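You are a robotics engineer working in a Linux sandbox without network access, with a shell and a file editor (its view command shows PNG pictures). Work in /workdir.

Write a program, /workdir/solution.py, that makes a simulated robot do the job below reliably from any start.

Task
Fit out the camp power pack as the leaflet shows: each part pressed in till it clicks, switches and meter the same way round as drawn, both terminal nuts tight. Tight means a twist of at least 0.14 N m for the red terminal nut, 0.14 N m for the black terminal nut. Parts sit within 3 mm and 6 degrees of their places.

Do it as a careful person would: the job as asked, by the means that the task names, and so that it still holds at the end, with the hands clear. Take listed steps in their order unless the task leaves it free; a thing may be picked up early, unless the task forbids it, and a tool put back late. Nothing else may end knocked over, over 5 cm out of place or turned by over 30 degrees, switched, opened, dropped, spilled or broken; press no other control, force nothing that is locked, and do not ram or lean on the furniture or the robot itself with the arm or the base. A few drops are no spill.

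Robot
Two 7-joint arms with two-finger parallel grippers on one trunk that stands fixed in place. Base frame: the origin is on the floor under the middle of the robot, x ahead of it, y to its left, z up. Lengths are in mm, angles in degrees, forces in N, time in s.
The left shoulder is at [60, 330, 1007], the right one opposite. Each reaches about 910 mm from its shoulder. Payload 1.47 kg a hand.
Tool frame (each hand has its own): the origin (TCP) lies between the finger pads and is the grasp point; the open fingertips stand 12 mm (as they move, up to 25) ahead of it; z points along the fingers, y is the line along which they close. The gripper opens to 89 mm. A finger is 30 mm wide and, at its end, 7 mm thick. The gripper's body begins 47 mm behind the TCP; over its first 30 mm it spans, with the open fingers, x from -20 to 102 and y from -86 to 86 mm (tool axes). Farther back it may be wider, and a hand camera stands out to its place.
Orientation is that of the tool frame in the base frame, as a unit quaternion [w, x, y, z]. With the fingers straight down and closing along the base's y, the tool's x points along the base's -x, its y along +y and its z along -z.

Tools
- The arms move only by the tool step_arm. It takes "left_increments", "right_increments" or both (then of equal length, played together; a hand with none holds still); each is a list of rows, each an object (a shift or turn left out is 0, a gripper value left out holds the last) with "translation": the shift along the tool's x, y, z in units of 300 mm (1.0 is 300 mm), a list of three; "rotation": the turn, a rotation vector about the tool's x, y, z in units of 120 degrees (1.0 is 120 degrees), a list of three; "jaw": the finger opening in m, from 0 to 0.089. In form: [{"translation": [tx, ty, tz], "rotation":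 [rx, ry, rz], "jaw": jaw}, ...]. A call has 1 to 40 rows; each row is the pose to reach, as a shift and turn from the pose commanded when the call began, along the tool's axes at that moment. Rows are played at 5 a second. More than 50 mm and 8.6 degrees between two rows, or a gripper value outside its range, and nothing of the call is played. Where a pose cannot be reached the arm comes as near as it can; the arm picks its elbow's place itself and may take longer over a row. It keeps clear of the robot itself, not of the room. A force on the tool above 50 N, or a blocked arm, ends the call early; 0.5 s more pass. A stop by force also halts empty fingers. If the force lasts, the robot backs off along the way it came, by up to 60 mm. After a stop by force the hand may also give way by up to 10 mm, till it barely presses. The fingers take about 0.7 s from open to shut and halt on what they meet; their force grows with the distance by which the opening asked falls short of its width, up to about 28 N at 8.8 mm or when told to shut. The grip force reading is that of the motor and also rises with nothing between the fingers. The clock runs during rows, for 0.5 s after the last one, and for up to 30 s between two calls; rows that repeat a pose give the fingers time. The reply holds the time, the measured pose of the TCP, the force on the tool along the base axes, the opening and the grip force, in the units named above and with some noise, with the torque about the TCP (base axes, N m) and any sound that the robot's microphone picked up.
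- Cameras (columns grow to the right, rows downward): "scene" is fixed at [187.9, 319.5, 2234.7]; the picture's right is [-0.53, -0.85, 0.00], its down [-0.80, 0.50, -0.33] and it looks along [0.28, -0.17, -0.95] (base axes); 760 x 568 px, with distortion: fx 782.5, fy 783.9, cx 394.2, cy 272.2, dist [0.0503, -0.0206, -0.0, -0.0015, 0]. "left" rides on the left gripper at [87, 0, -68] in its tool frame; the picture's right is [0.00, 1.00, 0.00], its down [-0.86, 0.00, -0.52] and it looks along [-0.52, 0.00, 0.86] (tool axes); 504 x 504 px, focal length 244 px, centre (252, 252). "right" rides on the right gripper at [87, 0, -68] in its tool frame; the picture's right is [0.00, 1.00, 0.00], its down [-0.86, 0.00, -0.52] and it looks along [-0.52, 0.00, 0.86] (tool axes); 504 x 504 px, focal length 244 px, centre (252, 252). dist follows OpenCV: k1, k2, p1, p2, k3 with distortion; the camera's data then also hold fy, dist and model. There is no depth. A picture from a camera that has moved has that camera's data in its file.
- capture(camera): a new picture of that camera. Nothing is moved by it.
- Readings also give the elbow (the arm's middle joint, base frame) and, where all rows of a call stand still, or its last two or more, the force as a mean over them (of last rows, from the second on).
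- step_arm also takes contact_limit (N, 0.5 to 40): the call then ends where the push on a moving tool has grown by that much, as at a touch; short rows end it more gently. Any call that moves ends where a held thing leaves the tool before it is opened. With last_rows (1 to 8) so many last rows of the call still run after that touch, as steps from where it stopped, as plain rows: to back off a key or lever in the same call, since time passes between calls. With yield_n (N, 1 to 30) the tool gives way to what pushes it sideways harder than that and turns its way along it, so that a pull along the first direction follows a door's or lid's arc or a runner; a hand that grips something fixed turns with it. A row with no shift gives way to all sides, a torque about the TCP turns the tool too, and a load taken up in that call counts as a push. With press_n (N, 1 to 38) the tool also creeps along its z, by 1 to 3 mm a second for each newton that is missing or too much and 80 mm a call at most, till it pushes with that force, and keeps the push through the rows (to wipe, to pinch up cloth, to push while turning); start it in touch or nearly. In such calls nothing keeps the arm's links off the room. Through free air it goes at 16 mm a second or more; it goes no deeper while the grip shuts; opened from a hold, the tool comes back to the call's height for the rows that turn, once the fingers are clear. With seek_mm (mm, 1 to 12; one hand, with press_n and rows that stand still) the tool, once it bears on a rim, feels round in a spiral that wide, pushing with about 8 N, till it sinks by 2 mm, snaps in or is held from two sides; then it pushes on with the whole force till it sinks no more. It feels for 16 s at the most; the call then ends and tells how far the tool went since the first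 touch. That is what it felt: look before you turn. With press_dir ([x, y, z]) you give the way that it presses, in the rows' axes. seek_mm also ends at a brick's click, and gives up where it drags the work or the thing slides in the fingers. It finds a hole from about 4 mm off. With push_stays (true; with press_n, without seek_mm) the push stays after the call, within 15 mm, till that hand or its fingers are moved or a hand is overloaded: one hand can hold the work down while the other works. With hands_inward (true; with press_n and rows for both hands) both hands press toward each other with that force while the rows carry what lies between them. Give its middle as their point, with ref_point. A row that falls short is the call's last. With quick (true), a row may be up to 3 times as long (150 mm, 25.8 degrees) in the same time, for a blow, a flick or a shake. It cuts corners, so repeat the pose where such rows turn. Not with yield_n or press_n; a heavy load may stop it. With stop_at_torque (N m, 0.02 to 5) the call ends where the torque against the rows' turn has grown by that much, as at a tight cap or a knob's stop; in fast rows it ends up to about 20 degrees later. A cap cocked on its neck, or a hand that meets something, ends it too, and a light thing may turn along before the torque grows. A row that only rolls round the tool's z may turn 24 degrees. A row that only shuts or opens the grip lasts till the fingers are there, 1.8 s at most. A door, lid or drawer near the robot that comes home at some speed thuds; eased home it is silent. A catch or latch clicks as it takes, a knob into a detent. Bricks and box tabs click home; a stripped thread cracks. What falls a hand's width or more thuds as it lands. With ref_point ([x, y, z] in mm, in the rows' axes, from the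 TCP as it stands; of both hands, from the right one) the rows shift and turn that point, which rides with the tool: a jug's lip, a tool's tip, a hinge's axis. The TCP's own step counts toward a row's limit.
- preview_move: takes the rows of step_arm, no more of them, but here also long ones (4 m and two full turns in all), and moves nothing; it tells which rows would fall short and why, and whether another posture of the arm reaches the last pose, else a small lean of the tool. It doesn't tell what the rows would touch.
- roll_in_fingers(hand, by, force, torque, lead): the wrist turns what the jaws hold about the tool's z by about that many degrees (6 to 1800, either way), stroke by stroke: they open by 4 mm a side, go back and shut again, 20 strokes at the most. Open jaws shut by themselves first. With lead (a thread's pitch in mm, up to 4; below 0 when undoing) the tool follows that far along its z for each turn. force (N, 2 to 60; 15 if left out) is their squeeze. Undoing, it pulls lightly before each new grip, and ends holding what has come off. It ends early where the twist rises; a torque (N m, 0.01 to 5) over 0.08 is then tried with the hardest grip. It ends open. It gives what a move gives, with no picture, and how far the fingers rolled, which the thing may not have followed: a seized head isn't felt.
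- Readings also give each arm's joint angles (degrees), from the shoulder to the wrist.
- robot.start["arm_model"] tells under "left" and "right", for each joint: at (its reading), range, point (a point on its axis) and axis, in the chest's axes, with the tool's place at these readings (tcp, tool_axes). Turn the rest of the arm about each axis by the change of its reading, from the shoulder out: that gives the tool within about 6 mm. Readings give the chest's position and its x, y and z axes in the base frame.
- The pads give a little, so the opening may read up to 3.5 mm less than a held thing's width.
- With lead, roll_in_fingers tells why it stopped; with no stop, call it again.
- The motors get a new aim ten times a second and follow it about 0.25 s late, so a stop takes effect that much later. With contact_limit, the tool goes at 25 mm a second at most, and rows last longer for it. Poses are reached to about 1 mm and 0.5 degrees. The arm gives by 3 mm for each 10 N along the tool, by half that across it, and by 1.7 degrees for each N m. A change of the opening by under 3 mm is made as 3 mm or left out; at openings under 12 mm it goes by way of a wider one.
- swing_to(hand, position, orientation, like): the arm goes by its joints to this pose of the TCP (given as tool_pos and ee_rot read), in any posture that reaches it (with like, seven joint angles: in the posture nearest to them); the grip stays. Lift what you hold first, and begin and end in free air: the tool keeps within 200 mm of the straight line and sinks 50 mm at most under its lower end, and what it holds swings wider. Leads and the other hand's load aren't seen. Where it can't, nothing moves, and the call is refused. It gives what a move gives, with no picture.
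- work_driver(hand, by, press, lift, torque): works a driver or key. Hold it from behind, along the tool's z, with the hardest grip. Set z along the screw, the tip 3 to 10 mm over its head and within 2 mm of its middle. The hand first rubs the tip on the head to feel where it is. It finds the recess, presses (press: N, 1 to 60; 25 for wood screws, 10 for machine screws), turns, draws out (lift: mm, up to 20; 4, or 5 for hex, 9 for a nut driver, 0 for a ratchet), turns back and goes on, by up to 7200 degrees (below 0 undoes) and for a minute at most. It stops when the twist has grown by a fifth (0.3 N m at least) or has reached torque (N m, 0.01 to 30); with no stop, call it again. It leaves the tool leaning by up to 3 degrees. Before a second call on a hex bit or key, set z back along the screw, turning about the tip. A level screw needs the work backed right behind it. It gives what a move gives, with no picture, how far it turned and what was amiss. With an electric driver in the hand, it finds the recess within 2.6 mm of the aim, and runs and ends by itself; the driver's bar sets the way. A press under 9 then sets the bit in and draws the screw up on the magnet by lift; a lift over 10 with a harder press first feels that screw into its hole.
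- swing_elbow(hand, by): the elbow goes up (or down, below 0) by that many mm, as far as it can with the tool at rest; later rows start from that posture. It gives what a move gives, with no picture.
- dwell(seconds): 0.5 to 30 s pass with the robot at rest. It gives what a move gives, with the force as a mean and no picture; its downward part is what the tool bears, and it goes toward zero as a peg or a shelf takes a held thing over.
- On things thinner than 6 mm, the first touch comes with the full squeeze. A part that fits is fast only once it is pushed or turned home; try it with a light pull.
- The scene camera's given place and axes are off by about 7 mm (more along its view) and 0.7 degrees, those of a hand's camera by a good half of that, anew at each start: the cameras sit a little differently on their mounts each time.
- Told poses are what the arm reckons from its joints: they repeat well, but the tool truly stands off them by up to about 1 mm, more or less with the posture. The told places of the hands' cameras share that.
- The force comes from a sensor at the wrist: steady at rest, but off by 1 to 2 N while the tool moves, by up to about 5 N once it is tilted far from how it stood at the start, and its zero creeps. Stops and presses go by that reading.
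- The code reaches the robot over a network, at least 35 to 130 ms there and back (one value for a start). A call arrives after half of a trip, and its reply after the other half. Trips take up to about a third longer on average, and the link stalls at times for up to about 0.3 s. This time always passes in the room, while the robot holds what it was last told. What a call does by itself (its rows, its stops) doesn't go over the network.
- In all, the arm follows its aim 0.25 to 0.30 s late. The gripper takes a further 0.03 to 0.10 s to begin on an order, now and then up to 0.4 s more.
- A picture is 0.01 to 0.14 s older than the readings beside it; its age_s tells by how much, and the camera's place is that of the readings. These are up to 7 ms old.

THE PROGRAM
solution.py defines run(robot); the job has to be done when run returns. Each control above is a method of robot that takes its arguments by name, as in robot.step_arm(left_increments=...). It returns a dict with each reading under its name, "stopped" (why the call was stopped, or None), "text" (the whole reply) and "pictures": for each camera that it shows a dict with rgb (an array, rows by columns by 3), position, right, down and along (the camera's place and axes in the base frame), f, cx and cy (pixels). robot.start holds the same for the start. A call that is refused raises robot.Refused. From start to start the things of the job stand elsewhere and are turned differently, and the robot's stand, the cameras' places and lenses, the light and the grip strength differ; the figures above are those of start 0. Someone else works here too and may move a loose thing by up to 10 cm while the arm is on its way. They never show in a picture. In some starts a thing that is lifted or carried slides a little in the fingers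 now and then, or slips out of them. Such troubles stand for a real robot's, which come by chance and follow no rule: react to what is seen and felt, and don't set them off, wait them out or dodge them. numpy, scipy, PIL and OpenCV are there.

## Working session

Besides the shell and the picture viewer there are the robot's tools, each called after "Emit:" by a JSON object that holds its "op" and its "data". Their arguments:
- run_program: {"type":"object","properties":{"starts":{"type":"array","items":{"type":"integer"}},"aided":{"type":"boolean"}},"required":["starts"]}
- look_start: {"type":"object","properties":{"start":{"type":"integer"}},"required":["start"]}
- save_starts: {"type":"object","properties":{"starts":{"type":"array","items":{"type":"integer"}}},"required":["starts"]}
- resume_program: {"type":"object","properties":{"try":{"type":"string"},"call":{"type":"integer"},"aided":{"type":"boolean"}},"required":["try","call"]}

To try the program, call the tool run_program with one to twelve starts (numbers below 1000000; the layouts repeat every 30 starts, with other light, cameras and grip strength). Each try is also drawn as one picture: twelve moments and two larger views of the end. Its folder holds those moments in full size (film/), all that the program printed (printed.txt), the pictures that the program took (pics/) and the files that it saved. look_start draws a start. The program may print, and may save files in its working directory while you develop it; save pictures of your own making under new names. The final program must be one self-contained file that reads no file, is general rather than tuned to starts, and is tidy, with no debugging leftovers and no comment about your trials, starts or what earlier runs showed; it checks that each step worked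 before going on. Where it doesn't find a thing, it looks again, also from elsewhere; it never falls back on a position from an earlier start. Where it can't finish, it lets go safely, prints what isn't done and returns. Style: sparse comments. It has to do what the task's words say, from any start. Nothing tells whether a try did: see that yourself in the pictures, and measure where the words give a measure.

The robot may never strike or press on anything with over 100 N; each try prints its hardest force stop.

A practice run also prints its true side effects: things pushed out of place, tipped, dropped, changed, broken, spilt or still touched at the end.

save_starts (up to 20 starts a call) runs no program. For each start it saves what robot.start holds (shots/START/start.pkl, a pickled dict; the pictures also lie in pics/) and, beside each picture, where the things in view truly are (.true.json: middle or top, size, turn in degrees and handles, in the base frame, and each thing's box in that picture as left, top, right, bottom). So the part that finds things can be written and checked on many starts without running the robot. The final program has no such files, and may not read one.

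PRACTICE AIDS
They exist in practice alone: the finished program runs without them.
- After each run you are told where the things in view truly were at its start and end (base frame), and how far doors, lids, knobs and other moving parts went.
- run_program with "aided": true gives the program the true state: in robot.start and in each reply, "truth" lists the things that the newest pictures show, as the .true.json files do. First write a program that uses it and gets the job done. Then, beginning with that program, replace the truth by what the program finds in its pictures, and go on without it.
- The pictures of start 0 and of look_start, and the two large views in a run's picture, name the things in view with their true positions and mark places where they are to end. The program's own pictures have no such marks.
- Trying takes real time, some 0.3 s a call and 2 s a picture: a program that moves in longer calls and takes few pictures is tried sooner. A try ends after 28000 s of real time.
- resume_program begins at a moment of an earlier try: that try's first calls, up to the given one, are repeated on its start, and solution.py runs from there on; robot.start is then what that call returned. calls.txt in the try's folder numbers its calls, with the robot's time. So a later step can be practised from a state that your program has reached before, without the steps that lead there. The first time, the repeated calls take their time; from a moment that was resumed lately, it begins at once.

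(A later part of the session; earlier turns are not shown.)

```bash
cd /workdir; cat src/c_view.py src/d_arm.py
```

```text
# ---------------------------------------------------------------- pictures

class Camera:
    """What has been learnt about one hand camera."""

    def __init__(self):
        self.offset = np.zeros(6)
        self.grey = None


class View:
    """One picture, with colours scaled so that the table is 1."""

    def __init__(self, picture, camera, tool, robot):
        self.camera, self.tool, self.robot = camera, tool, robot
        self.rgb = picture["rgb"]
        self.f, self.centre = picture["f"], np.array([picture["cx"], picture["cy"]])
        u, _, vt = np.linalg.svd(np.column_stack([picture["right"], picture["down"], picture["along"]]))
        self.told = pose(u @ vt, picture["position"])
        self.size = np.array(self.rgb.shape[1::-1])
        self.nudge = np.zeros(3)
        self.update()

    def placed(self, offset, nudge):
        return shift(*nudge) @ self.told @ pose(rotvec(offset[3:]), offset[:3])

    def update(self):
        self.pose = self.placed(self.camera.offset, self.nudge)
        self.eye = self.pose[:3, 3]
        grey = self.camera.grey if self.camera.grey is not None else np.median(self.rgb, (0, 1))
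        self.image = cv2.GaussianBlur((self.rgb / grey).astype(np.float32), (0, 0), 0.6)
        self.hidden = self.mask(block_corners(self.robot), 2)

    def project(self, P, T=None):
        T = self.pose if T is None else T
        local = (P - T[:3, 3]) @ T[:3, :3]
        return local[..., :2] / np.maximum(local[..., 2:], 1e-3) * self.f + self.centre - 0.5

    def rays(self, uv):
        flat = (np.asarray(uv, float) + 0.5 - self.centre) / self.f
        return np.concatenate([flat, np.ones_like(flat[..., :1])], -1) @ self.pose[:3, :3].T

    def on_plane(self, uv, z):
        d = self.rays(uv)
        return self.eye + d * ((z - self.eye[2]) / np.minimum(d[..., 2:], -1e-3))

    def inside(self, uv, margin=2):
        return np.all((uv >= margin) & (uv <= self.size - 1 - margin), axis=-1)

    def shows(self, P, hidden):
        uv = self.project(P)
        px = np.clip(np.round(uv), 0, self.size - 1).astype(int)
        return self.inside(uv, 4) & ((P - self.eye) @ self.pose[:3, 2] > 20) & ~hidden[px[..., 1], px[..., 0]]

    def read(self, uv, image=None, method=cv2.INTER_LINEAR):
        uv = np.asarray(uv, np.float32)
        if not uv.size:
            return np.zeros(uv.shape[:2] + (3,))
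        return cv2.remap(self.image if image is None else image, uv[..., 0], uv[..., 1], method,
                         borderMode=cv2.BORDER_REPLICATE)

    def hull(self, P):
        depth = (P - self.eye) @ self.pose[:3, 2] - 10
        if np.any(depth < 0):
            i, j = np.nonzero((depth[:, None] > 0) & (depth < 0))
            P = np.vstack([P[depth > 0], P[i] + (P[j] - P[i]) * (depth[i] / (depth[i] - depth[j]))[:, None]])
        return cv2.convexHull(self.project(P).astype(np.float32))[:, 0]

    def mask(self, bodies, grow=0):
        """Pixels covered by convex bodies, each given by its points."""
        out = np.zeros(self.rgb.shape[:2], np.uint8)
        for P in bodies:
            if np.any((P - self.eye) @ self.pose[:3, 2] > 10):
                cv2.fillConvexPoly(out, np.round(self.hull(P) * 16).astype(np.int32), 1, shift=4)
        if grow:
            out = cv2.dilate(out, cv2.getStructuringElement(cv2.MORPH_ELLIPSE, (2 * grow + 1,) * 2))
        return out > 0


class Outline:
    """The edges of a shape that a view should show, and the colour step expected across each."""

    def __init__(self, view, shape, T, paint=None, hidden=None, ground="table"):
        eye = apply(inv(T), view.eye)
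        sight = shape.sample - eye
        facing = np.einsum("nij,nj->ni", shape.faces, unit(sight)) < -0.03
        rim = facing[:, 0] != facing[:, 1]
        flat = np.array([s.flat for s in shape.solids])[shape.owner]
        keep = np.where(flat, facing[:, 1], rim | (facing.all(1) & shape.sharp))
        P = apply(T, shape.sample)
        uv = view.project(P)
        keep &= view.shows(P, view.hidden if hidden is None else hidden)
        i = np.flatnonzero(keep)
        reach = np.linalg.norm(sight[i], axis=1)
        i = i[shape.cast(eye, sight[i])[0] > 1 - 0.3 / reach]
        along = view.project(P[i] + shape.tangent[i] @ T[:3, :3].T * 0.2) - uv[i]
        long_enough = np.linalg.norm(along, axis=1) > 0.06 * view.f / np.linalg.norm(sight[i], axis=1)
        i, along = i[long_enough], unit(along[long_enough])
        self.view, self.index, self.points = view, i, shape.sample[i]
        self.uv, self.normal = uv[i], np.c_[along[:, 1], -along[:, 0]]
        palette = np.array([COLOURS[s.tint(paint)] for s in shape.solids] + [COLOURS[ground]])
        sides = [palette[shape.cast(eye, view.rays(self.uv + sign * 1.3 * self.normal) @ T[:3, :3])[1]]
                 for sign in (1, -1)]
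        self.step = sides[0] - sides[1]
        self.contrast = np.linalg.norm(self.step, axis=1)

    def search(self, reach):
        """Finds each edge across its line; returns the image points and their weights."""
        s = np.arange(-reach - 0.5, reach + 0.6, 0.25)
        values = self.view.read(self.uv[:, None] + self.normal[:, None] * s[:, None], method=cv2.INTER_CUBIC)
        slope = values[:, 4:] - values[:, :-4]
        s = s[2:-2]
        known = self.contrast > 0.3
        strength = np.where(known[:, None], np.einsum("nsc,nc->ns", slope, unit(self.step)),
                            np.linalg.norm(slope, axis=2))
        best = (strength * np.exp(-0.35 * (s / reach) ** 2)).argmax(1)
        rows = np.arange(len(best))
        for _ in range(3):
            best = np.clip(best, 1, len(s) - 2)
            best += np.sign(strength[rows, best + 1] - strength[rows, best - 1]).astype(int) * (
                np.maximum(strength[rows, best + 1], strength[rows, best - 1]) > strength[rows, best])
        peak = (best > 0) & (best < len(s) - 1)
        best = np.clip(best, 1, len(s) - 2)
        a, b, c = (strength[rows, best + k] for k in (-1, 0, 1))
        self.offset = s[best] + 0.25 * np.clip(0.5 * (a - c) / np.minimum(a - 2 * b + c, -1e-6), -1, 1)
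        self.weight = peak * np.clip((b - 0.025) / 0.12, 0, 1) * np.where(known, 1.0, 0.5)
        self.found = self.uv + self.normal * self.offset[:, None]
        return self

    def error(self, T, camera=None):
        return ((self.view.project(apply(T, self.points), camera) - self.found) * self.normal).sum(1)

    def support(self):
        """Share of the expected edges that the picture shows in their place."""
        if len(self.uv) < 8:
            return 0.0
        self.search(2.0)
        full = np.where(self.contrast > 0.3, 1.0, 0.25)
        hit = np.minimum(self.weight * 2.5, 1) * np.exp(-(self.offset / 0.9) ** 2)
        return float((hit * full).sum() / full.sum())


def refine(outlines, shape, T, sigma, reaches=(4, 3, 2, 1.5), axes=None):
    """Moves a pose until the shape's edges meet those in the pictures.

    `outlines(T)` gives the outlines at a pose; `sigma` is the doubt about the given pose,
    in mm along and degrees about `axes` through the shape's middle.
    """
    frame = pose(np.eye(3) if axes is None else axes, apply(T, shape.middle))
    local = inv(frame) @ T
    sigma = np.asarray(sigma, float)

    def at(x):
        return frame @ pose(rotvec(np.radians(x[3:])), x[:3]) @ local

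    x = np.zeros(6)
    for reach in reaches:
        lines = [o.search(reach) for o in outlines(at(x)) if len(o.uv) >= 4]
        if not lines:
            break
        weight = np.concatenate([o.weight for o in lines])

        def errors(x):
            return np.concatenate([o.error(at(x)) for o in lines])

        J = np.column_stack([(errors(x + d) - errors(x)) / 0.02 for d in np.eye(6) * 0.02])
        for scale in np.linspace(reach * 0.5, max(0.35, reach * 0.22), 4):
            r = errors(x)
            w = weight / (1 + (r / scale) ** 2) ** 2 / 0.8 ** 2
            H = J.T @ (J * w[:, None]) + np.diag(sigma ** -2)
            x = x - np.linalg.solve(H, J.T @ (w * r) + x / sigma ** 2)
    return at(x)


# ---------------------------------------------------------------- the arms

LENS = pose(np.column_stack([EY, (-0.857, 0, -0.515), (-0.515, 0, 0.857)]), (87, 0, -68))
WIDE_OPEN = 88.0
JOINT_STIFFNESS = np.array([1500.0, 1500, 1000, 1000, 1000, 800, 800])


def other(hand):
    return HANDS[hand == "left"]


def tip(opening):
    """How far the fingertips stand ahead of the TCP."""
    return 12.0 + 55.0 * (np.sqrt(1 - ((opening / 2 - 8.2) / 55.0) ** 2) - 0.752)


@functools.lru_cache(maxsize=256)
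def hand_blocks(opening, sweep=0.0):
    """The hand in its tool frame, drawn out backward by `sweep`; the pads and their backs come first."""
    h, t = opening / 2, tip(opening)
    finger = [((-15, h, t - 37), (15, h + 7, t)), ((-11, h + 7, t - 37), (11, h + 14, t - 5)),
              ((-16, h, t - 72), (16, h + 25, t - 37)), ((-13, h + 25, t - 112), (13, 62 + 0.65 * h, t - 50))]
    flip = np.array([1, -1, 1])
    out = [block(np.array(lo) * f, np.array(hi) * f) for lo, hi in finger for f in (1, flip)]
    body = [((-24, -58, -90), (24, 58, -47)), ((-38, -56, -175), (38, 56, -90)),
            ((-62, -22, -128), (-24, 22, -75)), ((74, -19, -105), (118, 19, -62)),
            ((36, -8, -130), (90, 8, -85)), ((-42, -42, -290), (42, 42, -175))]
    out = np.array(out + [block(lo, hi, 2.0) for lo, hi in body])
    out[:, 3:, 2] += (-sweep / 2, sweep / 2)
    return out


def beams(a, b, radius):
    """Blocks round the lines from points a to points b."""
    x = unit(b - a)
    y = unit(np.cross(x, (0.02, 0.03, 1.0)))
    half = np.full(a.shape, float(radius))
    half[:, 0] = np.linalg.norm(b - a, axis=1) / 2 + 0.8 * radius
    return np.stack([x, y, np.cross(x, y), (a + b) / 2, half], 1)


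class Arm:
    """Kinematics of one arm, for many postures at once."""

    def __init__(self, model, chest):
        self.points, self.axes = np.array(model["point"]) + chest, unit(model["axis"])
        self.at, self.limits = np.array(model["at"]), np.array(model["range"]).T
        self.tool = pose(np.array(model["tool_axes"]).T, np.array(model["tcp"]) + chest)
        self.cross = np.cross(np.eye(3), self.axes[:, None])
        self.shoulder, self.sign = self.points[0], np.sign(self.axes[0, 2])

    def forward(self, q):
        """Tool poses, and a point on each joint's axis with its direction."""
        turn = np.radians(q - self.at)[..., None, None]
        steps = np.tile(np.eye(4), (len(q), 7, 1, 1))
        steps[..., :3, :3] += np.sin(turn) * self.cross + (1 - np.cos(turn)) * (self.cross @ self.cross)
        steps[..., :3, 3] = self.points - np.einsum("njab,jb->nja", steps[..., :3, :3], self.points)
        for k in range(1, 7):
            steps[:, k] = steps[:, k - 1] @ steps[:, k]
        points = np.einsum("njab,jb->nja", steps[..., :3, :3], self.points) + steps[..., :3, 3]
        return steps[:, 6] @ self.tool, points, np.einsum("njab,jb->nja", steps[..., :3, :3], self.axes)

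    def links(self, q):
        """Blocks round the wrist and the forearm."""
        T, points, _ = self.forward(q)
        wrist = points[:, 5]
        on_axis = T[:, :3, 3] + T[:, :3, 2] * ((wrist - T[:, :3, 3]) * T[:, :3, 2]).sum(1, keepdims=True)
        return np.stack([beams(on_axis, wrist, 46), beams(wrist, points[:, 3], 60)], 1)

    def give(self, q):
        """Shift and turn of the tool for each newton on it, along the base's axes."""
        T, points, axes = (a[0] for a in self.forward(q[None]))
        J = np.c_[np.cross(axes, T[:3, 3] - points) / 1000, axes]
        joints = J.T @ (J[:, :3] / JOINT_STIFFNESS[:, None])
        wrist = T[:3, :3] @ np.diag([0.15, 0.15, 0.3]) @ T[:3, :3].T
        return np.vstack([joints[:3] * 1000 + wrist, np.degrees(joints[3:])])

    def seed(self, T):
        to = T[:, :3, 3] - 247 * T[:, :3, 2] - self.shoulder
        q = np.tile([0.0, 10, 0, 95, 0, 70, 0], (len(T), 1))
        q[:, 0] = self.sign * np.degrees(np.arctan2(to[:, 1], to[:, 0]))
        now, _, axes = self.forward(q)
        rest = Rotation.from_matrix(T[:, :3, :3] @ now[:, :3, :3].transpose(0, 2, 1)).as_quat()
        q[:, 6] = wrap(2 * np.degrees(np.arctan2((rest[:, :3] * axes[:, 6]).sum(1), rest[:, 3])))
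        return q

    def solve(self, T, seed=None):
        """Postures for tool poses, and the strain of each (infinite where out of reach)."""
        T = np.asarray(T).reshape(-1, 4, 4)
        if not len(T):
            return np.zeros((0, 7)), np.zeros(0)
        q = self.seed(T) if seed is None else np.array(np.broadcast_to(seed, (len(T), 7)), float)
        for k in range(24):
            now, points, axes = self.forward(q)
            miss = np.c_[(T[:, :3, 3] - now[:, :3, 3]) / 300,
                         Rotation.from_matrix(T[:, :3, :3] @ now[:, :3, :3].transpose(0, 2, 1)).as_rotvec()]
            J = np.concatenate([np.cross(axes, now[:, None, :3, 3] - points) / 300, axes], 2)
            ease = -np.radians(q) * (0, 0, 0.5, 0, 0.2, 0, 0) * (k < 16 and seed is None)
            square = J.transpose(0, 2, 1) @ J + 0.002 * np.eye(6)
            step = ease + (J @ np.linalg.solve(square, (miss - (ease[:, None] @ J)[:, 0])[..., None]))[..., 0]
            q += np.degrees(step) * np.minimum(1, 0.4 / (np.abs(step).max(1, keepdims=True) + 1e-9))
            q[:, 3] = np.maximum(q[:, 3], 27)
            if seed is None:
                q[:, 6] = wrap(q[:, 6])
        spare = np.minimum(q - self.limits[0], self.limits[1] - q).min(1)
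        strain = (np.maximum(0, 25 - spare) / 12 + np.maximum(0, 62 - q[:, 3]) / 12
                  + np.maximum(0, 25 - q[:, 5]) / 15 + np.abs(q[:, 4]) / 90 + np.abs(q[:, 6]) / 400)
        reached = (np.linalg.norm(miss, axis=1) < 0.003) & (spare > 5) & (q[:, 3] > 32) & (np.abs(q[:, 0]) < 125)
        return q, np.where(reached, strain, np.inf)


class Body:
    """The robot and its latest readings."""

    def __init__(self, robot):
        self.robot, self.now = robot, dict(robot.start)
        chest = np.array(robot.start["chest position"])
        self.arms = {h: Arm(robot.start["arm_model"][h], chest) for h in HANDS}
        self.cameras = {h: Camera() for h in HANDS}

    def call(self, name, **arguments):
        reply = getattr(self.robot, name)(**arguments)
        self.now.update(reply)
        return reply

    def tool(self, hand):
        w, x, y, z = self.now[hand + "_ee_rot"]
        return pose(Rotation.from_quat([x, y, z, w]).as_matrix(), self.now[hand + "_tool_pos"])

    def joints(self, hand):
        return np.array(self.now[hand + "_joint angles"], float)

    def opening(self, hand):
        return float(self.now[hand + "_opening"])

    def force(self, hand):
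        return np.array(self.now[hand + "_ft_force"], float)

    def blocks(self, hand):
        return np.concatenate([moved(hand_blocks(self.opening(hand)), self.tool(hand)),
                               self.arms[hand].links(self.joints(hand)[None])[0]])

    def play(self, hand, poses, jaw=None, hold=0, **options):
        """Takes the tool through poses, one a row, counted from where it is now."""
        back = inv(self.tool(hand))
        grip = {} if jaw is None else {"jaw": float(np.clip(jaw, 0, WIDE_OPEN)) / 1000}
        rows = [dict(translation=((back @ T)[:3, 3] / 300).tolist(),
                     rotation=(turn_of((back @ T)[:3, :3]) / 120).tolist(), **grip) for T in poses]
        return self.call("step_arm", **{hand + "_increments": rows + rows[-1:] * hold}, **options)

    def line(self, hand, goal, speed=200.0, hold=0, **options):
        """Moves the tool straight to a pose."""
        start = self.tool(hand)
        distance, turn = gap(start, goal)
        count = int(np.clip(np.ceil(max(distance / speed * 5, turn / 8)), 1, 40 - hold))
        return self.play(hand, [blend(start, goal, k / count) for k in range(1, count + 1)], hold=hold, **options)

    def jaws(self, hand, opening):
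        row = {"jaw": float(np.clip(opening, 0, WIDE_OPEN)) / 1000}
        return self.call("step_arm", **{hand + "_increments": [row, row]})

    def swing(self, hand, goal, q):
        x, y, z, w = Rotation.from_matrix(goal[:3, :3]).as_quat().tolist()
        return self.call("swing_to", hand=hand, position=goal[:3, 3].tolist(), orientation=[w, x, y, z],
                         like=[float(a) for a in q])

    def picture(self, hand):
        self.call("dwell", seconds=0.5)
        picture = self.call("capture", camera=hand)["pictures"][hand]
        in_sight = np.concatenate([self.blocks(hand)[:9], self.blocks(other(hand))])
        return View(picture, self.cameras[hand], self.tool(hand), in_sight)
```

```bash
cd /workdir; cat src/e_find.py src/e_stock.py
```

```text
# ---------------------------------------------------------------- finding the pack

def find_pack(views):
    """Matches the pack's face against top views at its height; returns the pose and the match."""
    cell = 4.0
    x, y = np.meshgrid(np.arange(-158, 160, cell / 2) - 1, np.arange(-98, 100, cell / 2) - 1)
    hit = PACK.cast(np.array([0, 0, 1e5]), np.c_[x.ravel(), y.ravel(), np.full(x.size, -1e5)])[1]
    face = np.array([COLOURS[s.colour] for s in PACK.solids], np.float32)[hit].reshape(x.shape + (3,))
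    face = cv2.GaussianBlur(cv2.resize(face, None, fx=0.5, fy=0.5, interpolation=cv2.INTER_AREA), (0, 0), 0.8)
    grid = np.stack(np.meshgrid(np.arange(-480, 480, cell), np.arange(-480, 480, cell), 0.0), -1)[:, :, 0]
    best = (-1.0, None)
    for view in views:
        image = cv2.GaussianBlur(view.image, (0, 0), 1.5)
        image[view.hidden] = np.median(image[~view.hidden], 0)
        for yaw in range(-180, 180, 3):
            frame = pose(rot(EZ, yaw), (550, 0, TABLE + PACK_HEIGHT))
            uv = view.project(apply(frame, grid))
            top = np.where(view.inside(uv)[..., None], view.read(uv, image), np.float32(1))
            _, score, _, (col, row) = cv2.minMaxLoc(cv2.matchTemplate(top, face, cv2.TM_CCOEFF_NORMED))
            if score > best[0] and top[row:row + 50, col:col + 80].std() > 0.03:
                best = (score, frame @ shift(*(grid[row, col] + (158, 98, 0))))
    return best[1], best[0]


def calibrate(views, pack, reaches):
    """Fits the cameras' mounts and the pack's pose to the pack's edges in all views."""
    cameras = list(dict.fromkeys(v.camera for v in views))
    prior = np.concatenate([(30, 30, 1.0, 0.2)] + [(4, 4, 4, 0.008, 0.008, 0.008)] * len(cameras)
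                           + [(0.25, 0.25, 0.25)] * len(views))
    x = np.concatenate([(0, 0, pack[2, 3] - TABLE - PACK_HEIGHT, 0)] + [c.offset for c in cameras]
                       + [v.nudge for v in views])
    columns = [np.r_[0:4, 4 + 6 * cameras.index(v.camera) + np.arange(6), 4 + 6 * len(cameras) + 3 * k + np.arange(3)]
               for k, v in enumerate(views)]

    def pack_at(x):
        return pose(rotvec(EZ * x[3]) @ pack[:3, :3], x[:3] + (*pack[:2, 3], TABLE + PACK_HEIGHT))

    def errors(line, x):
        return line.error(pack_at(x), line.view.placed(x[4:10], x[10:13]))

    for reach in reaches:
        lines = [Outline(v, PACK, pack_at(x)).search(reach) for v in views]
        for scale in np.linspace(reach * 0.6, max(0.35, reach * 0.2), 4):
            H, g = np.diag(prior ** -2), x / prior ** 2
            for line, cols in zip(lines, columns):
                r = errors(line, x[cols])
                J = np.column_stack([(errors(line, x[cols] + d) - r) / 1e-4 for d in np.eye(13) * 1e-4])
                w = line.weight / (1 + (r / scale) ** 2) ** 2 / max(1.0, reach / 2) ** 2
                H[np.ix_(cols, cols)] += J.T @ (J * w[:, None])
                g[cols] += J.T @ (w * r)
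            x = x - np.linalg.solve(H, g)
        for view, cols in zip(views, columns):
            view.camera.offset, view.nudge = x[cols[4:10]], x[cols[10:]]
            view.update()
    return pack_at(x)


def learn_grey(views, pack):
    """Scales each camera's colours by those of the table round the pack."""
    P = square((*pack[:2, 3], TABLE), 30, 12.0)
    for camera in {v.camera for v in views}:
        mine = [v for v in views if v.camera is camera]
        camera.grey = np.median(np.vstack([
            v.read(v.project(P), v.rgb)[v.shows(P, v.hidden | v.mask([apply(pack, PACK.points)], 4))] for v in mine]), 0)
        for view in mine:
            view.update()


def find_table(views, pack):
    """The outline of the table, and the leaflet's pose from the lower edge that it stands on."""
    cell, count = 4.0, 200
    frame = pack @ shift(0, 100, TABLE - pack[2, 3])
    P = apply(frame, square(np.zeros(3), count, cell))
    bare = seen = 0.0
    for view in views:
        value = view.image.mean(2)
        busy = cv2.blur(value ** 2, (5, 5)) - cv2.blur(value, (5, 5)) ** 2 > 0.035 ** 2
        plain = (np.ptp(view.image, axis=2) < 0.14 * value) & (value > 0.7) & (value < 1.25) & ~busy
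        shown = view.shows(P, view.hidden | view.mask([apply(pack, PACK.points)], 3))
        shown &= np.linalg.norm(P - view.eye, axis=2) < 700
        bare, seen = bare + shown * view.read(view.project(P), np.float32(plain)), seen + shown
    bare = bare / np.maximum(seen, 1)
    parts = ndimage.label(ndimage.binary_opening(bare > 0.7, np.ones((7, 7))))[0]
    top = parts == 1 + np.argmax(np.bincount(parts.ravel(), minlength=2)[1:])
    (left, right), (near, far) = (np.flatnonzero(n > 0.35 * n.max())[[0, -1]] for n in (top.sum(0), top.sum(1)))
    evidence = np.zeros(top.shape, np.float32)
    evidence[near + 2:far - 1, left + 2:right - 1] = ((bare - 0.5) * (seen > 0))[near + 2:far - 1, left + 2:right - 1]
    x, y = np.meshgrid(np.arange(-64, 65) * cell, np.arange(-12, 13) * cell)
    template = np.float32((y < -10) | (np.abs(x) > 222 + np.maximum(y, 0))) - ((np.abs(x) < 210) & (y > 0))
    best = (-np.inf, None)
    for yaw in np.arange(-45, 45, 1.5):
        turned = cv2.warpAffine(evidence, cv2.getRotationMatrix2D((count, count), yaw, 1), evidence.shape)
        _, score, _, at = cv2.minMaxLoc(cv2.matchTemplate(turned, template, cv2.TM_CCORR))
        if score > best[0]:
            best = (score, frame @ pose(rot(EZ, yaw)) @ shift(*((np.add(at, (64, 12)) - count) * cell)))
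    leaflet = best[1] @ pose(rot(EX, LEAFLET_SLOPE), (0, 6, 5))
    leaflet = refine(lambda T: [Outline(v, LEAFLET, T) for v in views], LEAFLET, leaflet,
                     (8, 5, 2, 0.3, 0.1, 2), (16, 12, 8, 5, 3), best[1][:3, :3])
    return P[[near, near, far, far], [left, right, right, left]], leaflet, best[0] / np.abs(template).sum() * 2


# ---------------------------------------------------------------- finding the loose things

HUES = dict(red=(2, 8), orange=(25, 7), wood=(35, 8), yellow=(47, 8), green=(125, 25), blue=(221, 16))
KIT = {}
for _kind, _colour in [step[:2] for step in STEPS] + [(RACK, "wood"), (BLOCK, "wood")]:
    KIT.setdefault(_kind, {})[_colour] = None


def likeness(rgb):
    """How much each pixel looks like each colour, on a ground that is 1."""
    hue, sat, value = np.moveaxis(cv2.cvtColor(np.maximum(rgb, 1e-3), cv2.COLOR_RGB2HSV), -1, 0)
    blueness = (rgb[..., 2] - rgb[..., 0]) / np.maximum(value, 0.3)
    vivid, dull = ramp(sat, 0.15, 0.3) * ramp(value, 0.25, 0.45), ramp(sat, 0.28, 0.16)
    out = {name: vivid * ramp(np.abs(wrap(hue - centre)), 1.7 * width, width) for name, (centre, width) in HUES.items()}
    out["black"] = ramp(value, 0.9, 0.6) * ramp(sat * value, 0.18, 0.1)
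    out["hole"] = ramp(value, 0.72, 0.55)
    out["white"] = out["grey"] = dull * ramp(value, 0.35, 0.5) * (0.75 + ramp(np.abs(value - 1), 0.03, 0.07) / 4)
    out["clear"] = ramp(blueness, 0.02, 0.05) * dull * ramp(value, 0.6, 0.72)
    out["bright"] = dull * ramp(value, 1.05, 1.12)
    out["bare"] = ramp(sat, 0.2, 0.1) * ramp(value, 0.58, 0.88) * (1 - out["bright"])
    return out


def gains(rgb):
    """For each colour, how much better it explains each pixel than the bare ground does."""
    like = likeness(rgb)
    out = {name: 1.25 * value - 0.25 - 0.75 * like["bare"] - 0.25 * like["bare"] * value
           for name, value in like.items()}
    out["grey"] = out["grey"] - 0.6 * like["black"]
    out["white"] = out["white"] - like["black"]
    out["glass"] = 0.6 - 1.4 * like["bright"] - 0.4 * like["bare"]
    out["clear"] = like["grey"] * (1 - like["hole"]) * (2 * like["clear"] - 1)
    return out


class Sight:
    """A view of the table, evened out so that the bare table is 1 all over."""

    def __init__(self, view, world):
        self.view = view
        self.hidden = view.hidden | ~view.mask([world.table]) | view.mask(world.fixtures(), 3)
        small = cv2.resize(view.image, None, fx=1 / 6, fy=1 / 6, interpolation=cv2.INTER_AREA)
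        shown = cv2.resize(np.float32(self.hidden), small.shape[1::-1], interpolation=cv2.INTER_AREA) == 0
        light = np.ones(3, np.float32)
        for tint, dark, blur in ((0.1, 0.7, 40), (0.035, 0.85, 12), (0.025, 0.9, 5), (0.02, 0.92, 4)):
            ratio = small / light
            value = ratio.mean(2)
            bare = np.float32(shown & (np.ptp(ratio, axis=2) < tint) & (value > dark) & (value * dark < 1))[..., None]
            light = ((cv2.GaussianBlur(small * bare, (0, 0), blur) + 0.01 * light)
                     / (cv2.GaussianBlur(bare, (0, 0), blur)[..., None] + 0.01))
        self.image = view.image / cv2.resize(light, view.image.shape[1::-1])
        self.taken = {}

    def covered(self, but=None):
        return np.any([self.hidden] + [mask for thing, mask in self.taken.items() if thing is not but], 0)

    def take(self, thing):
        grow = 2 + int(1.5 * self.view.f / np.linalg.norm(thing.middle - self.view.eye))
        self.taken[thing] = self.view.mask(thing.bodies(), grow)

    def sample(self, P, but=None):
        """Colours at points, and which of the points are shown."""
        return self.view.read(self.view.project(P), self.image), self.view.shows(P, self.covered(but))


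def best_sights(sights, spot, radius, but=None, count=3):
    """The views that show a spot best."""
    P = square(spot, 4, radius / 4)
    worth = np.array([(s.view.shows(P, s.covered(but)).mean() * (s.view.eye - spot)[2]) ** 2
                      / np.sum((s.view.eye - spot) ** 2) ** 2 for s in sights])
    return [sights[k] for k in np.argsort(-worth)[:count] if worth[k] > 0.15 * worth.max()]


def labels(view, shape, T, P):
    """Which solid a view should show at each of the points."""
    return shape.cast(apply(inv(T), view.eye), (P.reshape(-1, 3) - view.eye) @ T[:3, :3])[1]


def match(sights, kind, colours, spot, but=None):
    """For each way that a kind can rest, its likeliest rough pose near a spot: (score, thing)."""
    shape = kind.shape
    cell, half, reach = kind.radius / 15, 21, 13
    centre = np.array([*spot[:2], TABLE + 12])
    poses = [pose(rot(EZ, yaw), (*spot[:2], TABLE)) @ kind.rests[k] for k, yaw in kind.ways]
    scores = np.zeros((len(poses), len(colours), (2 * reach + 1) ** 2), np.float32)
    for sight in sights:
        rgb, shown = sight.sample(square(centre, half + reach, cell), but)
        gain = gains(rgb)
        seen = np.array([labels(sight.view, shape, T, square(centre, half, cell)) for T in poses])
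        for name in {s.colour for s in shape.solids}:
            template = np.float32(np.isin(seen, [i for i, s in enumerate(shape.solids) if s.colour == name]))
            for k, colour in enumerate(colours if name == "paint" else [name]):
                windows = sliding_window_view(np.float32(gain[colour] * shown), (2 * half + 1,) * 2)
                product = template @ windows.reshape(scores.shape[2], -1).T
                scores[:, slice(k, k + 1) if name == "paint" else slice(None)] += product[:, None]
    steps, out = square(np.zeros(3), reach, cell).reshape(-1, 3), []
    for rest in range(len(kind.rests)):
        mine = np.flatnonzero([k == rest for k, _ in kind.ways])
        way, k, at = np.unravel_index(np.argmax(scores[mine]), scores[mine].shape)
        out.append((scores[mine[way], k, at] * cell ** 2 * (1.0 if rest < kind.usual else 0.85),
                    Thing(kind, colours[k], shift(*steps[at]) @ poses[mine[way]])))
    return out


def explained(sights, thing, but=None):
    """The area that a thing explains better than the bare table, the area shown and the area hidden."""
    cell = thing.kind.radius / 24
    P = square(thing.middle, 36, cell)
    total = area = unseen = 0.0
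    for sight in sights:
        rgb, shown = sight.sample(P, but)
        gain, seen = gains(rgb), labels(sight.view, thing.kind.shape, thing.pose, P).reshape(shown.shape)
        for i, solid in enumerate(thing.kind.shape.solids):
            total += gain[solid.tint(thing.colour)][shown & (seen == i)].sum()
        area += (shown & (seen >= 0)).sum()
        unseen += (~shown & (seen >= 0)).sum()
    return np.array([total, area, unseen]) * cell ** 2


def settle(sights, thing, but=None):
    """Fits a resting thing's pose to its edges."""
    shape, hidden = thing.kind.shape, [s.covered(but) for s in sights]
    nearest = min(np.linalg.norm(s.view.eye - thing.middle) for s in sights)
    first = float(np.clip((2 + thing.kind.radius / 30) * sights[0].view.f / nearest, 2.5, 7))
    thing.pose = refine(lambda T: [Outline(s.view, shape, T, thing.colour, h) for s, h in zip(sights, hidden)],
                        shape, thing.pose, (2, 2, 0.01, 0.01, 0.01, 8), np.geomspace(first, 1.5, 4))
    return thing


def identify(sights, spot, kinds, but=None):
    """The thing that best explains what the views show at a spot, if any does."""
    found = []
    for kind, colours in kinds.items():
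        chosen = best_sights(sights, spot, kind.radius, but)
        rough = match(chosen, kind, list(colours), spot, but) if chosen else []
        if rough and kind.radius > 50:
            chosen = best_sights(sights, rough[0][1].middle, kind.radius, but) or chosen
            rough = match(chosen, kind, list(colours), rough[0][1].middle, but)
        found += [(score / len(chosen), thing, chosen) for score, thing in rough]
    found.sort(key=lambda entry: -entry[0])
    best = (0.0, None)
    for score, thing, chosen in found[:5]:
        if score > 0.6 * found[0][0]:
            gain, area, unseen = explained(chosen, settle(chosen, thing, but), but) / len(chosen)
            lines = [Outline(s.view, thing.kind.shape, thing.pose, thing.colour, s.covered(but)) for s in chosen]
            thing.fit = np.average([o.support() for o in lines], weights=[len(o.uv) + 1 for o in lines])
            thing.share = gain / max(area, 1)
            plain = thing.fit > 0.3 and thing.share > 0.2 or thing.fit > 0.12 and thing.kind is COVER and thing.share > 0.4
            if plain and area > 0.6 * unseen and gain * (thing.fit + 0.1) > best[0]:
                best = (gain * (thing.fit + 0.1), thing)
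    return best[1]


def discover(sights, centre, radius):
    """Finds the things round a spot that are not accounted for yet."""
    cell = 3.0
    P = square((*centre[:2], TABLE + 10), int(radius / cell), cell)
    likes, weights = [], []
    for sight in sights:
        rgb, shown = sight.sample(P)
        like = likeness(rgb)
        like["white"], like["black"] = like["bright"], like["black"] * like["hole"]
        likes.append(np.float16([like[name] for name in SEEDS]))
        weights.append(shown * np.float32((300 / np.linalg.norm(P - sight.view.eye, axis=2)) ** 4))
    total = np.maximum(sum(weights), 0.3)
    tried, found = np.zeros(total.shape, bool), []
    maps = None
    while True:
        if maps is None:
            maps = sum(like * (w * s.view.shows(P, s.covered())) for like, w, s in zip(likes, weights, sights)) / total
            maps = ndimage.gaussian_filter(maps, (0, 2, 2))
        strength = maps.sum(0) * ~tried
        at = np.unravel_index(np.argmax(strength), strength.shape)
        if strength[at] < 0.35:
            return found
        present = {name for name, value in zip(SEEDS, maps[(slice(None), *at)]) if value > 0.2 * strength[at]}
        kinds = {kind: colours for kind, colours in KIT.items()
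                 if present & {s.tint(c) for s in kind.shape.solids for c in colours if not s.flat}}
        tried |= np.linalg.norm(P - P[at], axis=2) < 14
        thing = identify(sights, P[at], kinds)
        if thing:
            found.append(thing)
            maps = None
            for sight in sights:
                sight.take(thing)


SEEDS = list(HUES) + ["black", "white", "clear"]
```

```bash
cd /workdir; cat src/f_grasp.py src/g_world.py src/h_move.py
```

```text
# ---------------------------------------------------------------- grasps

class Grasp:
    """A tool pose in a part's frame, with the width and the area that the pads hold."""

    def __init__(self, T, width, area, lean, effort=0.0):
        self.pose, self.width, self.area, self.lean, self.effort = T, width, area, lean, effort
        self.cost = 60.0 / area + (lean / 22.0) ** 2 + effort

    def turned(self, S):
        return Grasp(S @ self.pose, self.width, self.area, self.lean, self.effort)


def bite(solid, closing, approach, walls, lean):
    """Places the pads over as much of a solid as the walls (normal, least height) allow."""
    R = np.column_stack([np.cross(closing, approach), closing, approach])
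    centre, half = (solid.lo + solid.hi) / 2, (solid.hi - solid.lo) / 2
    endways = abs(closing[2]) > 0.9
    width = 2 * half[0] if solid.round and not endways else 2 * float(np.abs(closing) @ half)
    if width > 60:
        return None
    first, second = (EX, EY) if endways else (EZ, np.cross(EZ, closing))
    line = solid.round and not endways
    spans = [min(float(np.abs(axis) @ half), 16) for axis in (first, second * (not line))]
    a, b = np.meshgrid(*[(np.arange(12) - 5.5) / 6 * s for s in spans])
    face = (np.outer(a, first) + np.outer(b, second)) @ R
    inset = 3.0 * line * np.abs(second @ R)
    dx, dz = np.arange(-27, 27.1, 0.5), np.arange(-14, 27, 0.5)
    in_x = np.clip(15.5 - inset[0] - np.abs(face[:, 0] - dx[:, None]), 0, 1)
    in_z = np.clip(19.0 - inset[2] - np.abs(face[:, 2] - dz[:, None] + 18.5), 0, 1)
    area = in_x @ in_z.T / len(face) * 4 * spans[0] * (spans[1] or 8)
    pads = corners((-15, -width / 2 - 12, -37), (15, width / 2 + 12, 0)) @ R.T + centre
    for normal, least in walls:
        along = normal @ R
        area = area * ((pads @ normal).min() + along[0] * dx[:, None] + along[2] * dz >= least)
    i, j = np.unravel_index(np.argmax(area * (1 - 0.002 * np.abs(dx)[:, None] - 0.001 * np.abs(dz))), area.shape)
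    if area[i, j] < 36:
        return None
    return Grasp(pose(R, centre + R @ (dx[i], 0, dz[j] - tip(width))), width, area[i, j], lean, 1.5 * endways)


def symmetries(kind):
    count = kind.turns or 24
    return np.array([pose(rot(EZ, 360 * k / count)) for k in range(count)])


@functools.lru_cache(maxsize=None)
def head_grasps(kind):
    """Grasps from above with which a part can be pressed in; one of each symmetric set."""
    solid = kind.shape.solids[kind.head[0]]
    out = []
    for turn in np.arange(0, 360 / (kind.turns or 24), 15 if solid.round else 90):
        closing = rot(EZ, turn) @ EY
        for lean in (0, 6, -6, 12, -12, 18, -18, 24, -24):
            out.append(bite(solid, closing, rot(closing, lean) @ -EZ, [(EZ, kind.head[1])], lean))
    return [g for g in out if g is not None]


@functools.lru_cache(maxsize=None)
def table_grasps(kind, rest, by_foot):
    """Grasps of a resting part: by its foot, leaving the head free, or anywhere firm."""
    up = kind.rests[rest][2, :3]
    solid = kind.shape.solids[(kind.foot if by_foot else kind.head)[0]]
    walls = [(up, (kind.shape.points @ up).min() + 1.7)] + [(-EZ, -kind.foot[1])] * by_foot
    if not solid.round:
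        ways = [(solid, EX), (solid, EY)]
    elif abs(up[2]) > 0.9:
        ways = [(solid, rot(EZ, turn) @ EX) for turn in range(0, 180, 15)]
    else:
        ways = [(solid, unit(np.cross(up, EZ)))]
    if not by_foot:
        low, high = kind.shape.lo[2], kind.shape.hi[2]
        ways.append((box(*(solid.hi - solid.lo)[:2] * 0.7, (low, high), "paint"), EZ))
    out = []
    for (part, closing), sign in itertools.product(ways, (1, -1)):
        if abs(closing @ up) < 0.4:
            down = unit(closing * (closing @ up) - up)
            for lean in (0, 10, -10, 20, -20, 30, -30, 38, -38, 46, -46):
                out.append(bite(part, sign * closing, rot(closing, lean) @ down, walls, lean))
    return [g for g in out if g is not None]


# ---------------------------------------------------------------- what stands where

class Trouble(Exception):
    """A step did not work out."""


class Thing:
    """A loose thing, or a part that has been fitted."""

    def __init__(self, kind, colour, T):
        self.kind, self.colour, self.pose = kind, colour, T
        self.fitted, self.fit, self.share = False, 0.0, 0.0

    def __str__(self):
        return f"{self.colour} {self.kind.name}"

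    @property
    def middle(self):
        return apply(self.pose, self.kind.shape.middle)

    @property
    def rest(self):
        return int(np.argmax([rest[2, :3] @ self.pose[2, :3] for rest in self.kind.rests]))

    def blocks(self):
        return moved(self.kind.shape.blocks, self.pose)

    def bodies(self):
        return [apply(self.pose, s.points) for s in self.kind.shape.solids if not s.flat]


class Hold:
    """A thing in a hand: its pose in the tool frame, and the opening that holds it."""

    def __init__(self, thing, T, width):
        self.thing, self.pose, self.width = thing, T, width

    def blocks(self):
        return moved(self.thing.kind.shape.blocks, self.pose)


class World:
    """The table, the pack, the leaflet and the things round them, as last seen."""

    def __init__(self, shoulders):
        self.pack = self.leaflet = self.table = None
        self.things = []
        self.columns = np.array([block((x - 62, y - 62, TABLE), (x + 62, y + 62, z + 50)) for x, y, z in shoulders])

    def loose(self):
        return [t for t in self.things if not t.fitted]

    def within(self, P):
        """How far points lie inside the table's edge."""
        outline = np.float32(self.table[:, :2])
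        return np.array([cv2.pointPolygonTest(outline, (float(x), float(y)), True) for x, y, _ in P])

    def fixtures(self):
        """Convex bodies that hide the table."""
        sheet = apply(self.leaflet, corners((-218, -4, -3), (218, 300, 0)))
        under = apply(self.leaflet, corners((-218, 0, 0), (218, 430, 0))) * (1, 1, 0) + TABLE * EZ
        case = apply(self.pack, corners((-162, -102, -PACK_HEIGHT), (162, 102, 0)))
        return ([np.vstack([sheet, under]), case] + list(block_corners(moved(PACK.blocks[1:], self.pack)))
                + [body for t in self.things if t.fitted for body in t.bodies()])

    def obstacles(self, skip=None, floor=TABLE):
        if self.pack is None:
            return np.concatenate([[block((-500, -2000, 0), (2000, 2000, 1005))], self.columns])
        out = [[block((-500, -2000, 0), (2000, 2000, floor))], self.columns, moved(PACK.blocks, self.pack)]
        if self.leaflet is None:
            out.append(moved(block((-420, 180, -85), (420, 700, 180))[None], self.pack))
        else:
            out.append(moved(block((-222, -4, -12), (222, 305, 4))[None], self.leaflet))
        return np.concatenate(out + [t.blocks() for t in self.things if t is not skip])


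# ---------------------------------------------------------------- getting about

OVER_ALL = TABLE + 42.0


class Mover(Body):
    """Takes the hands from place to place, clear of everything known."""

    def __init__(self, robot):
        super().__init__(robot)
        self.world = World([self.arms[h].shoulder for h in HANDS])
        self.held = dict.fromkeys(HANDS)
        self.hint = None

    def beside(self, hand):
        """The other arm and what it holds."""
        far = other(hand)
        load = [moved(self.held[far].blocks(), self.tool(far))] if self.held[far] else []
        return np.concatenate([self.blocks(far)] + load)

    def room(self, hand, T, q, obstacles):
        """Clearance of the hand, its load and its arm at poses T with postures q."""
        load = [self.held[hand].blocks()] if self.held[hand] else []
        blocks = np.concatenate([hand_blocks(self.opening(hand))] + load)
        groups = moved(blocks, np.asarray(T).reshape(-1, 4, 4))
        if q is not None:
            groups = np.concatenate([groups, self.arms[hand].links(q)], 1)
        return clearance(groups, obstacles)

    def raised(self, hand, T, q, level):
        """The pose lifted to a height, drawn in where the arm is stretched, and its posture."""
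        rise = level - T[2, 3]
        if rise < 2:
            return T, q
        outward = unit((T[:3, 3] - self.arms[hand].shoulder) * (1, 1, 0))
        poses = [shift(*(rise * (EZ - pull * outward))) @ T for pull in (0, 0.25, 0.6, -0.3)]
        postures, strain = self.arms[hand].solve(poses, q)
        best = np.argmin(strain + (0, 0.5, 1, 1))
        return (poses[best], postures[best]) if np.isfinite(strain[best]) else (None, None)

    def route(self, hand, goal, q, margin=20.0):
        """Lowest way to a pose: straight up, a swing of the joints, straight down."""
        arm, start = self.arms[hand], self.tool(hand)
        coarse, fine = (np.concatenate([self.world.obstacles(floor=z), self.beside(hand)]) for z in (OVER_ALL, TABLE))
        low, high = sorted((start[2, 3], goal[2, 3]))
        for level in np.r_[np.arange(low, high, 45), high + np.array([0, 30, 60, 100, 150, 210, 280])]:
            up, q_up = self.raised(hand, start, self.joints(hand), level)
            over, q_over = self.raised(hand, goal, q, level)
            if up is None or over is None:
                continue
            path = np.linspace(q_up, q_over, 3 + int(np.abs(q_over - q_up).max() / 3))
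            T = arm.forward(path)[0]
            astray = np.linalg.norm(T[:, :3, 3] - np.linspace(up[:3, 3], over[:3, 3], len(T)), axis=1).max()
            if astray > 190 or T[:, 2, 3].min() < min(up[2, 3], over[2, 3]) - 45:
                continue
            if self.room(hand, T, path, coarse).min() < margin:
                continue
            legs = [self.room(hand, [blend(a, b, t) for t in np.linspace(0, 1, 9)], None, fine)
                    for a, b in ((start, up), (goal, over))]
            if all(leg.min() > min(leg[0], 4) - 1 for leg in legs):
                return up, over, q_over
        return None

    def travel(self, hand, goal, q=None):
        if q is None:
            q, strain = (a[0] for a in self.arms[hand].solve(goal))
            if not np.isfinite(strain):
                raise Trouble("out of reach")
        if gap(self.tool(hand), goal) < (1, 1):
            return
        way = self.route(hand, goal, q)
        if way is None:
            self.by_way_of_home(hand, q)
            way = self.route(hand, goal, q)
        if way is None:
            raise Trouble("no free way")
        self.follow(hand, *way)
        if gap(way[1], goal)[0] > 1:
            self.go(hand, goal)

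    def follow(self, hand, up, over, q):
        if gap(self.tool(hand), up)[0] > 1:
            self.go(hand, up)
        try:
            self.check(hand, self.swing(hand, over, q), over)
        except self.robot.Refused:
            raise Trouble("the arm refused the swing") from None

    def by_way_of_home(self, hand, toward):
        """Goes to a roomy posture halfway, for moves that no single swing makes."""
        arm = self.arms[hand]
        middle = (self.joints(hand) + toward) / 2
        for q2, q4 in ((0, 95), (-20, 115), (-15, 85)):
            q = np.array([middle[0], q2, 0, q4, 0, 180 - q2 - q4, middle[6]])
            way = self.route(hand, arm.forward(q[None])[0][0], q)
            if way is not None:
                return self.follow(hand, *way)

    def check(self, hand, reply, goal=None):
        """Raises Trouble if the hand has lost its load or has not got to the goal."""
        hold = self.held[hand]
        if hold and self.opening(hand) < hold.width - 4:
            self.held[hand], self.hint = None, self.tool(hand)[:3, 3]
            raise Trouble(f"the {hold.thing} slipped out of the fingers")
        if goal is not None and (reply["stopped"] or np.any(np.array(gap(self.tool(hand), goal)) > (6, 3))):
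            raise Trouble(f"the {hand} arm stopped short ({reply['stopped']})")

    def go(self, hand, goal, speed=200.0, **options):
        self.check(hand, self.line(hand, goal, speed, **options), goal)

    def park(self, hand):
        arm = self.arms[hand]
        side = np.sign(arm.shoulder[1])
        spot = arm.shoulder * (1, 1, 0) + (190, 280 * side, 1060)
        if np.linalg.norm(self.tool(hand)[:3, 3] - spot) > 20:
            self.travel(hand, pose(tool_axes(56 * side), spot))

    def look(self, hand, target, distance, sides, tilts=(31, 15, 0)):
        """Takes a picture of a spot from the first of these ways that is open."""
        poses = []
        for tilt, side in itertools.product(tilts, sides):
            R = tool_axes(side, tilt)
            poses.append(pose(R, target - R @ (LENS[:3, 3] + distance * LENS[:3, 2])))
        q, strain = self.arms[hand].solve(poses)
        obstacles = np.concatenate([self.world.obstacles(None, OVER_ALL), self.beside(hand)])
        free = self.room(hand, poses, q, obstacles) > 22
        for k in np.argsort(strain + 0.25 * np.arange(len(poses)))[:12]:
            if free[k] and np.isfinite(strain[k]):
                try:
                    self.travel(hand, poses[k], q[k])
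                except Trouble:
                    continue
                return self.picture(hand)
        return None
```

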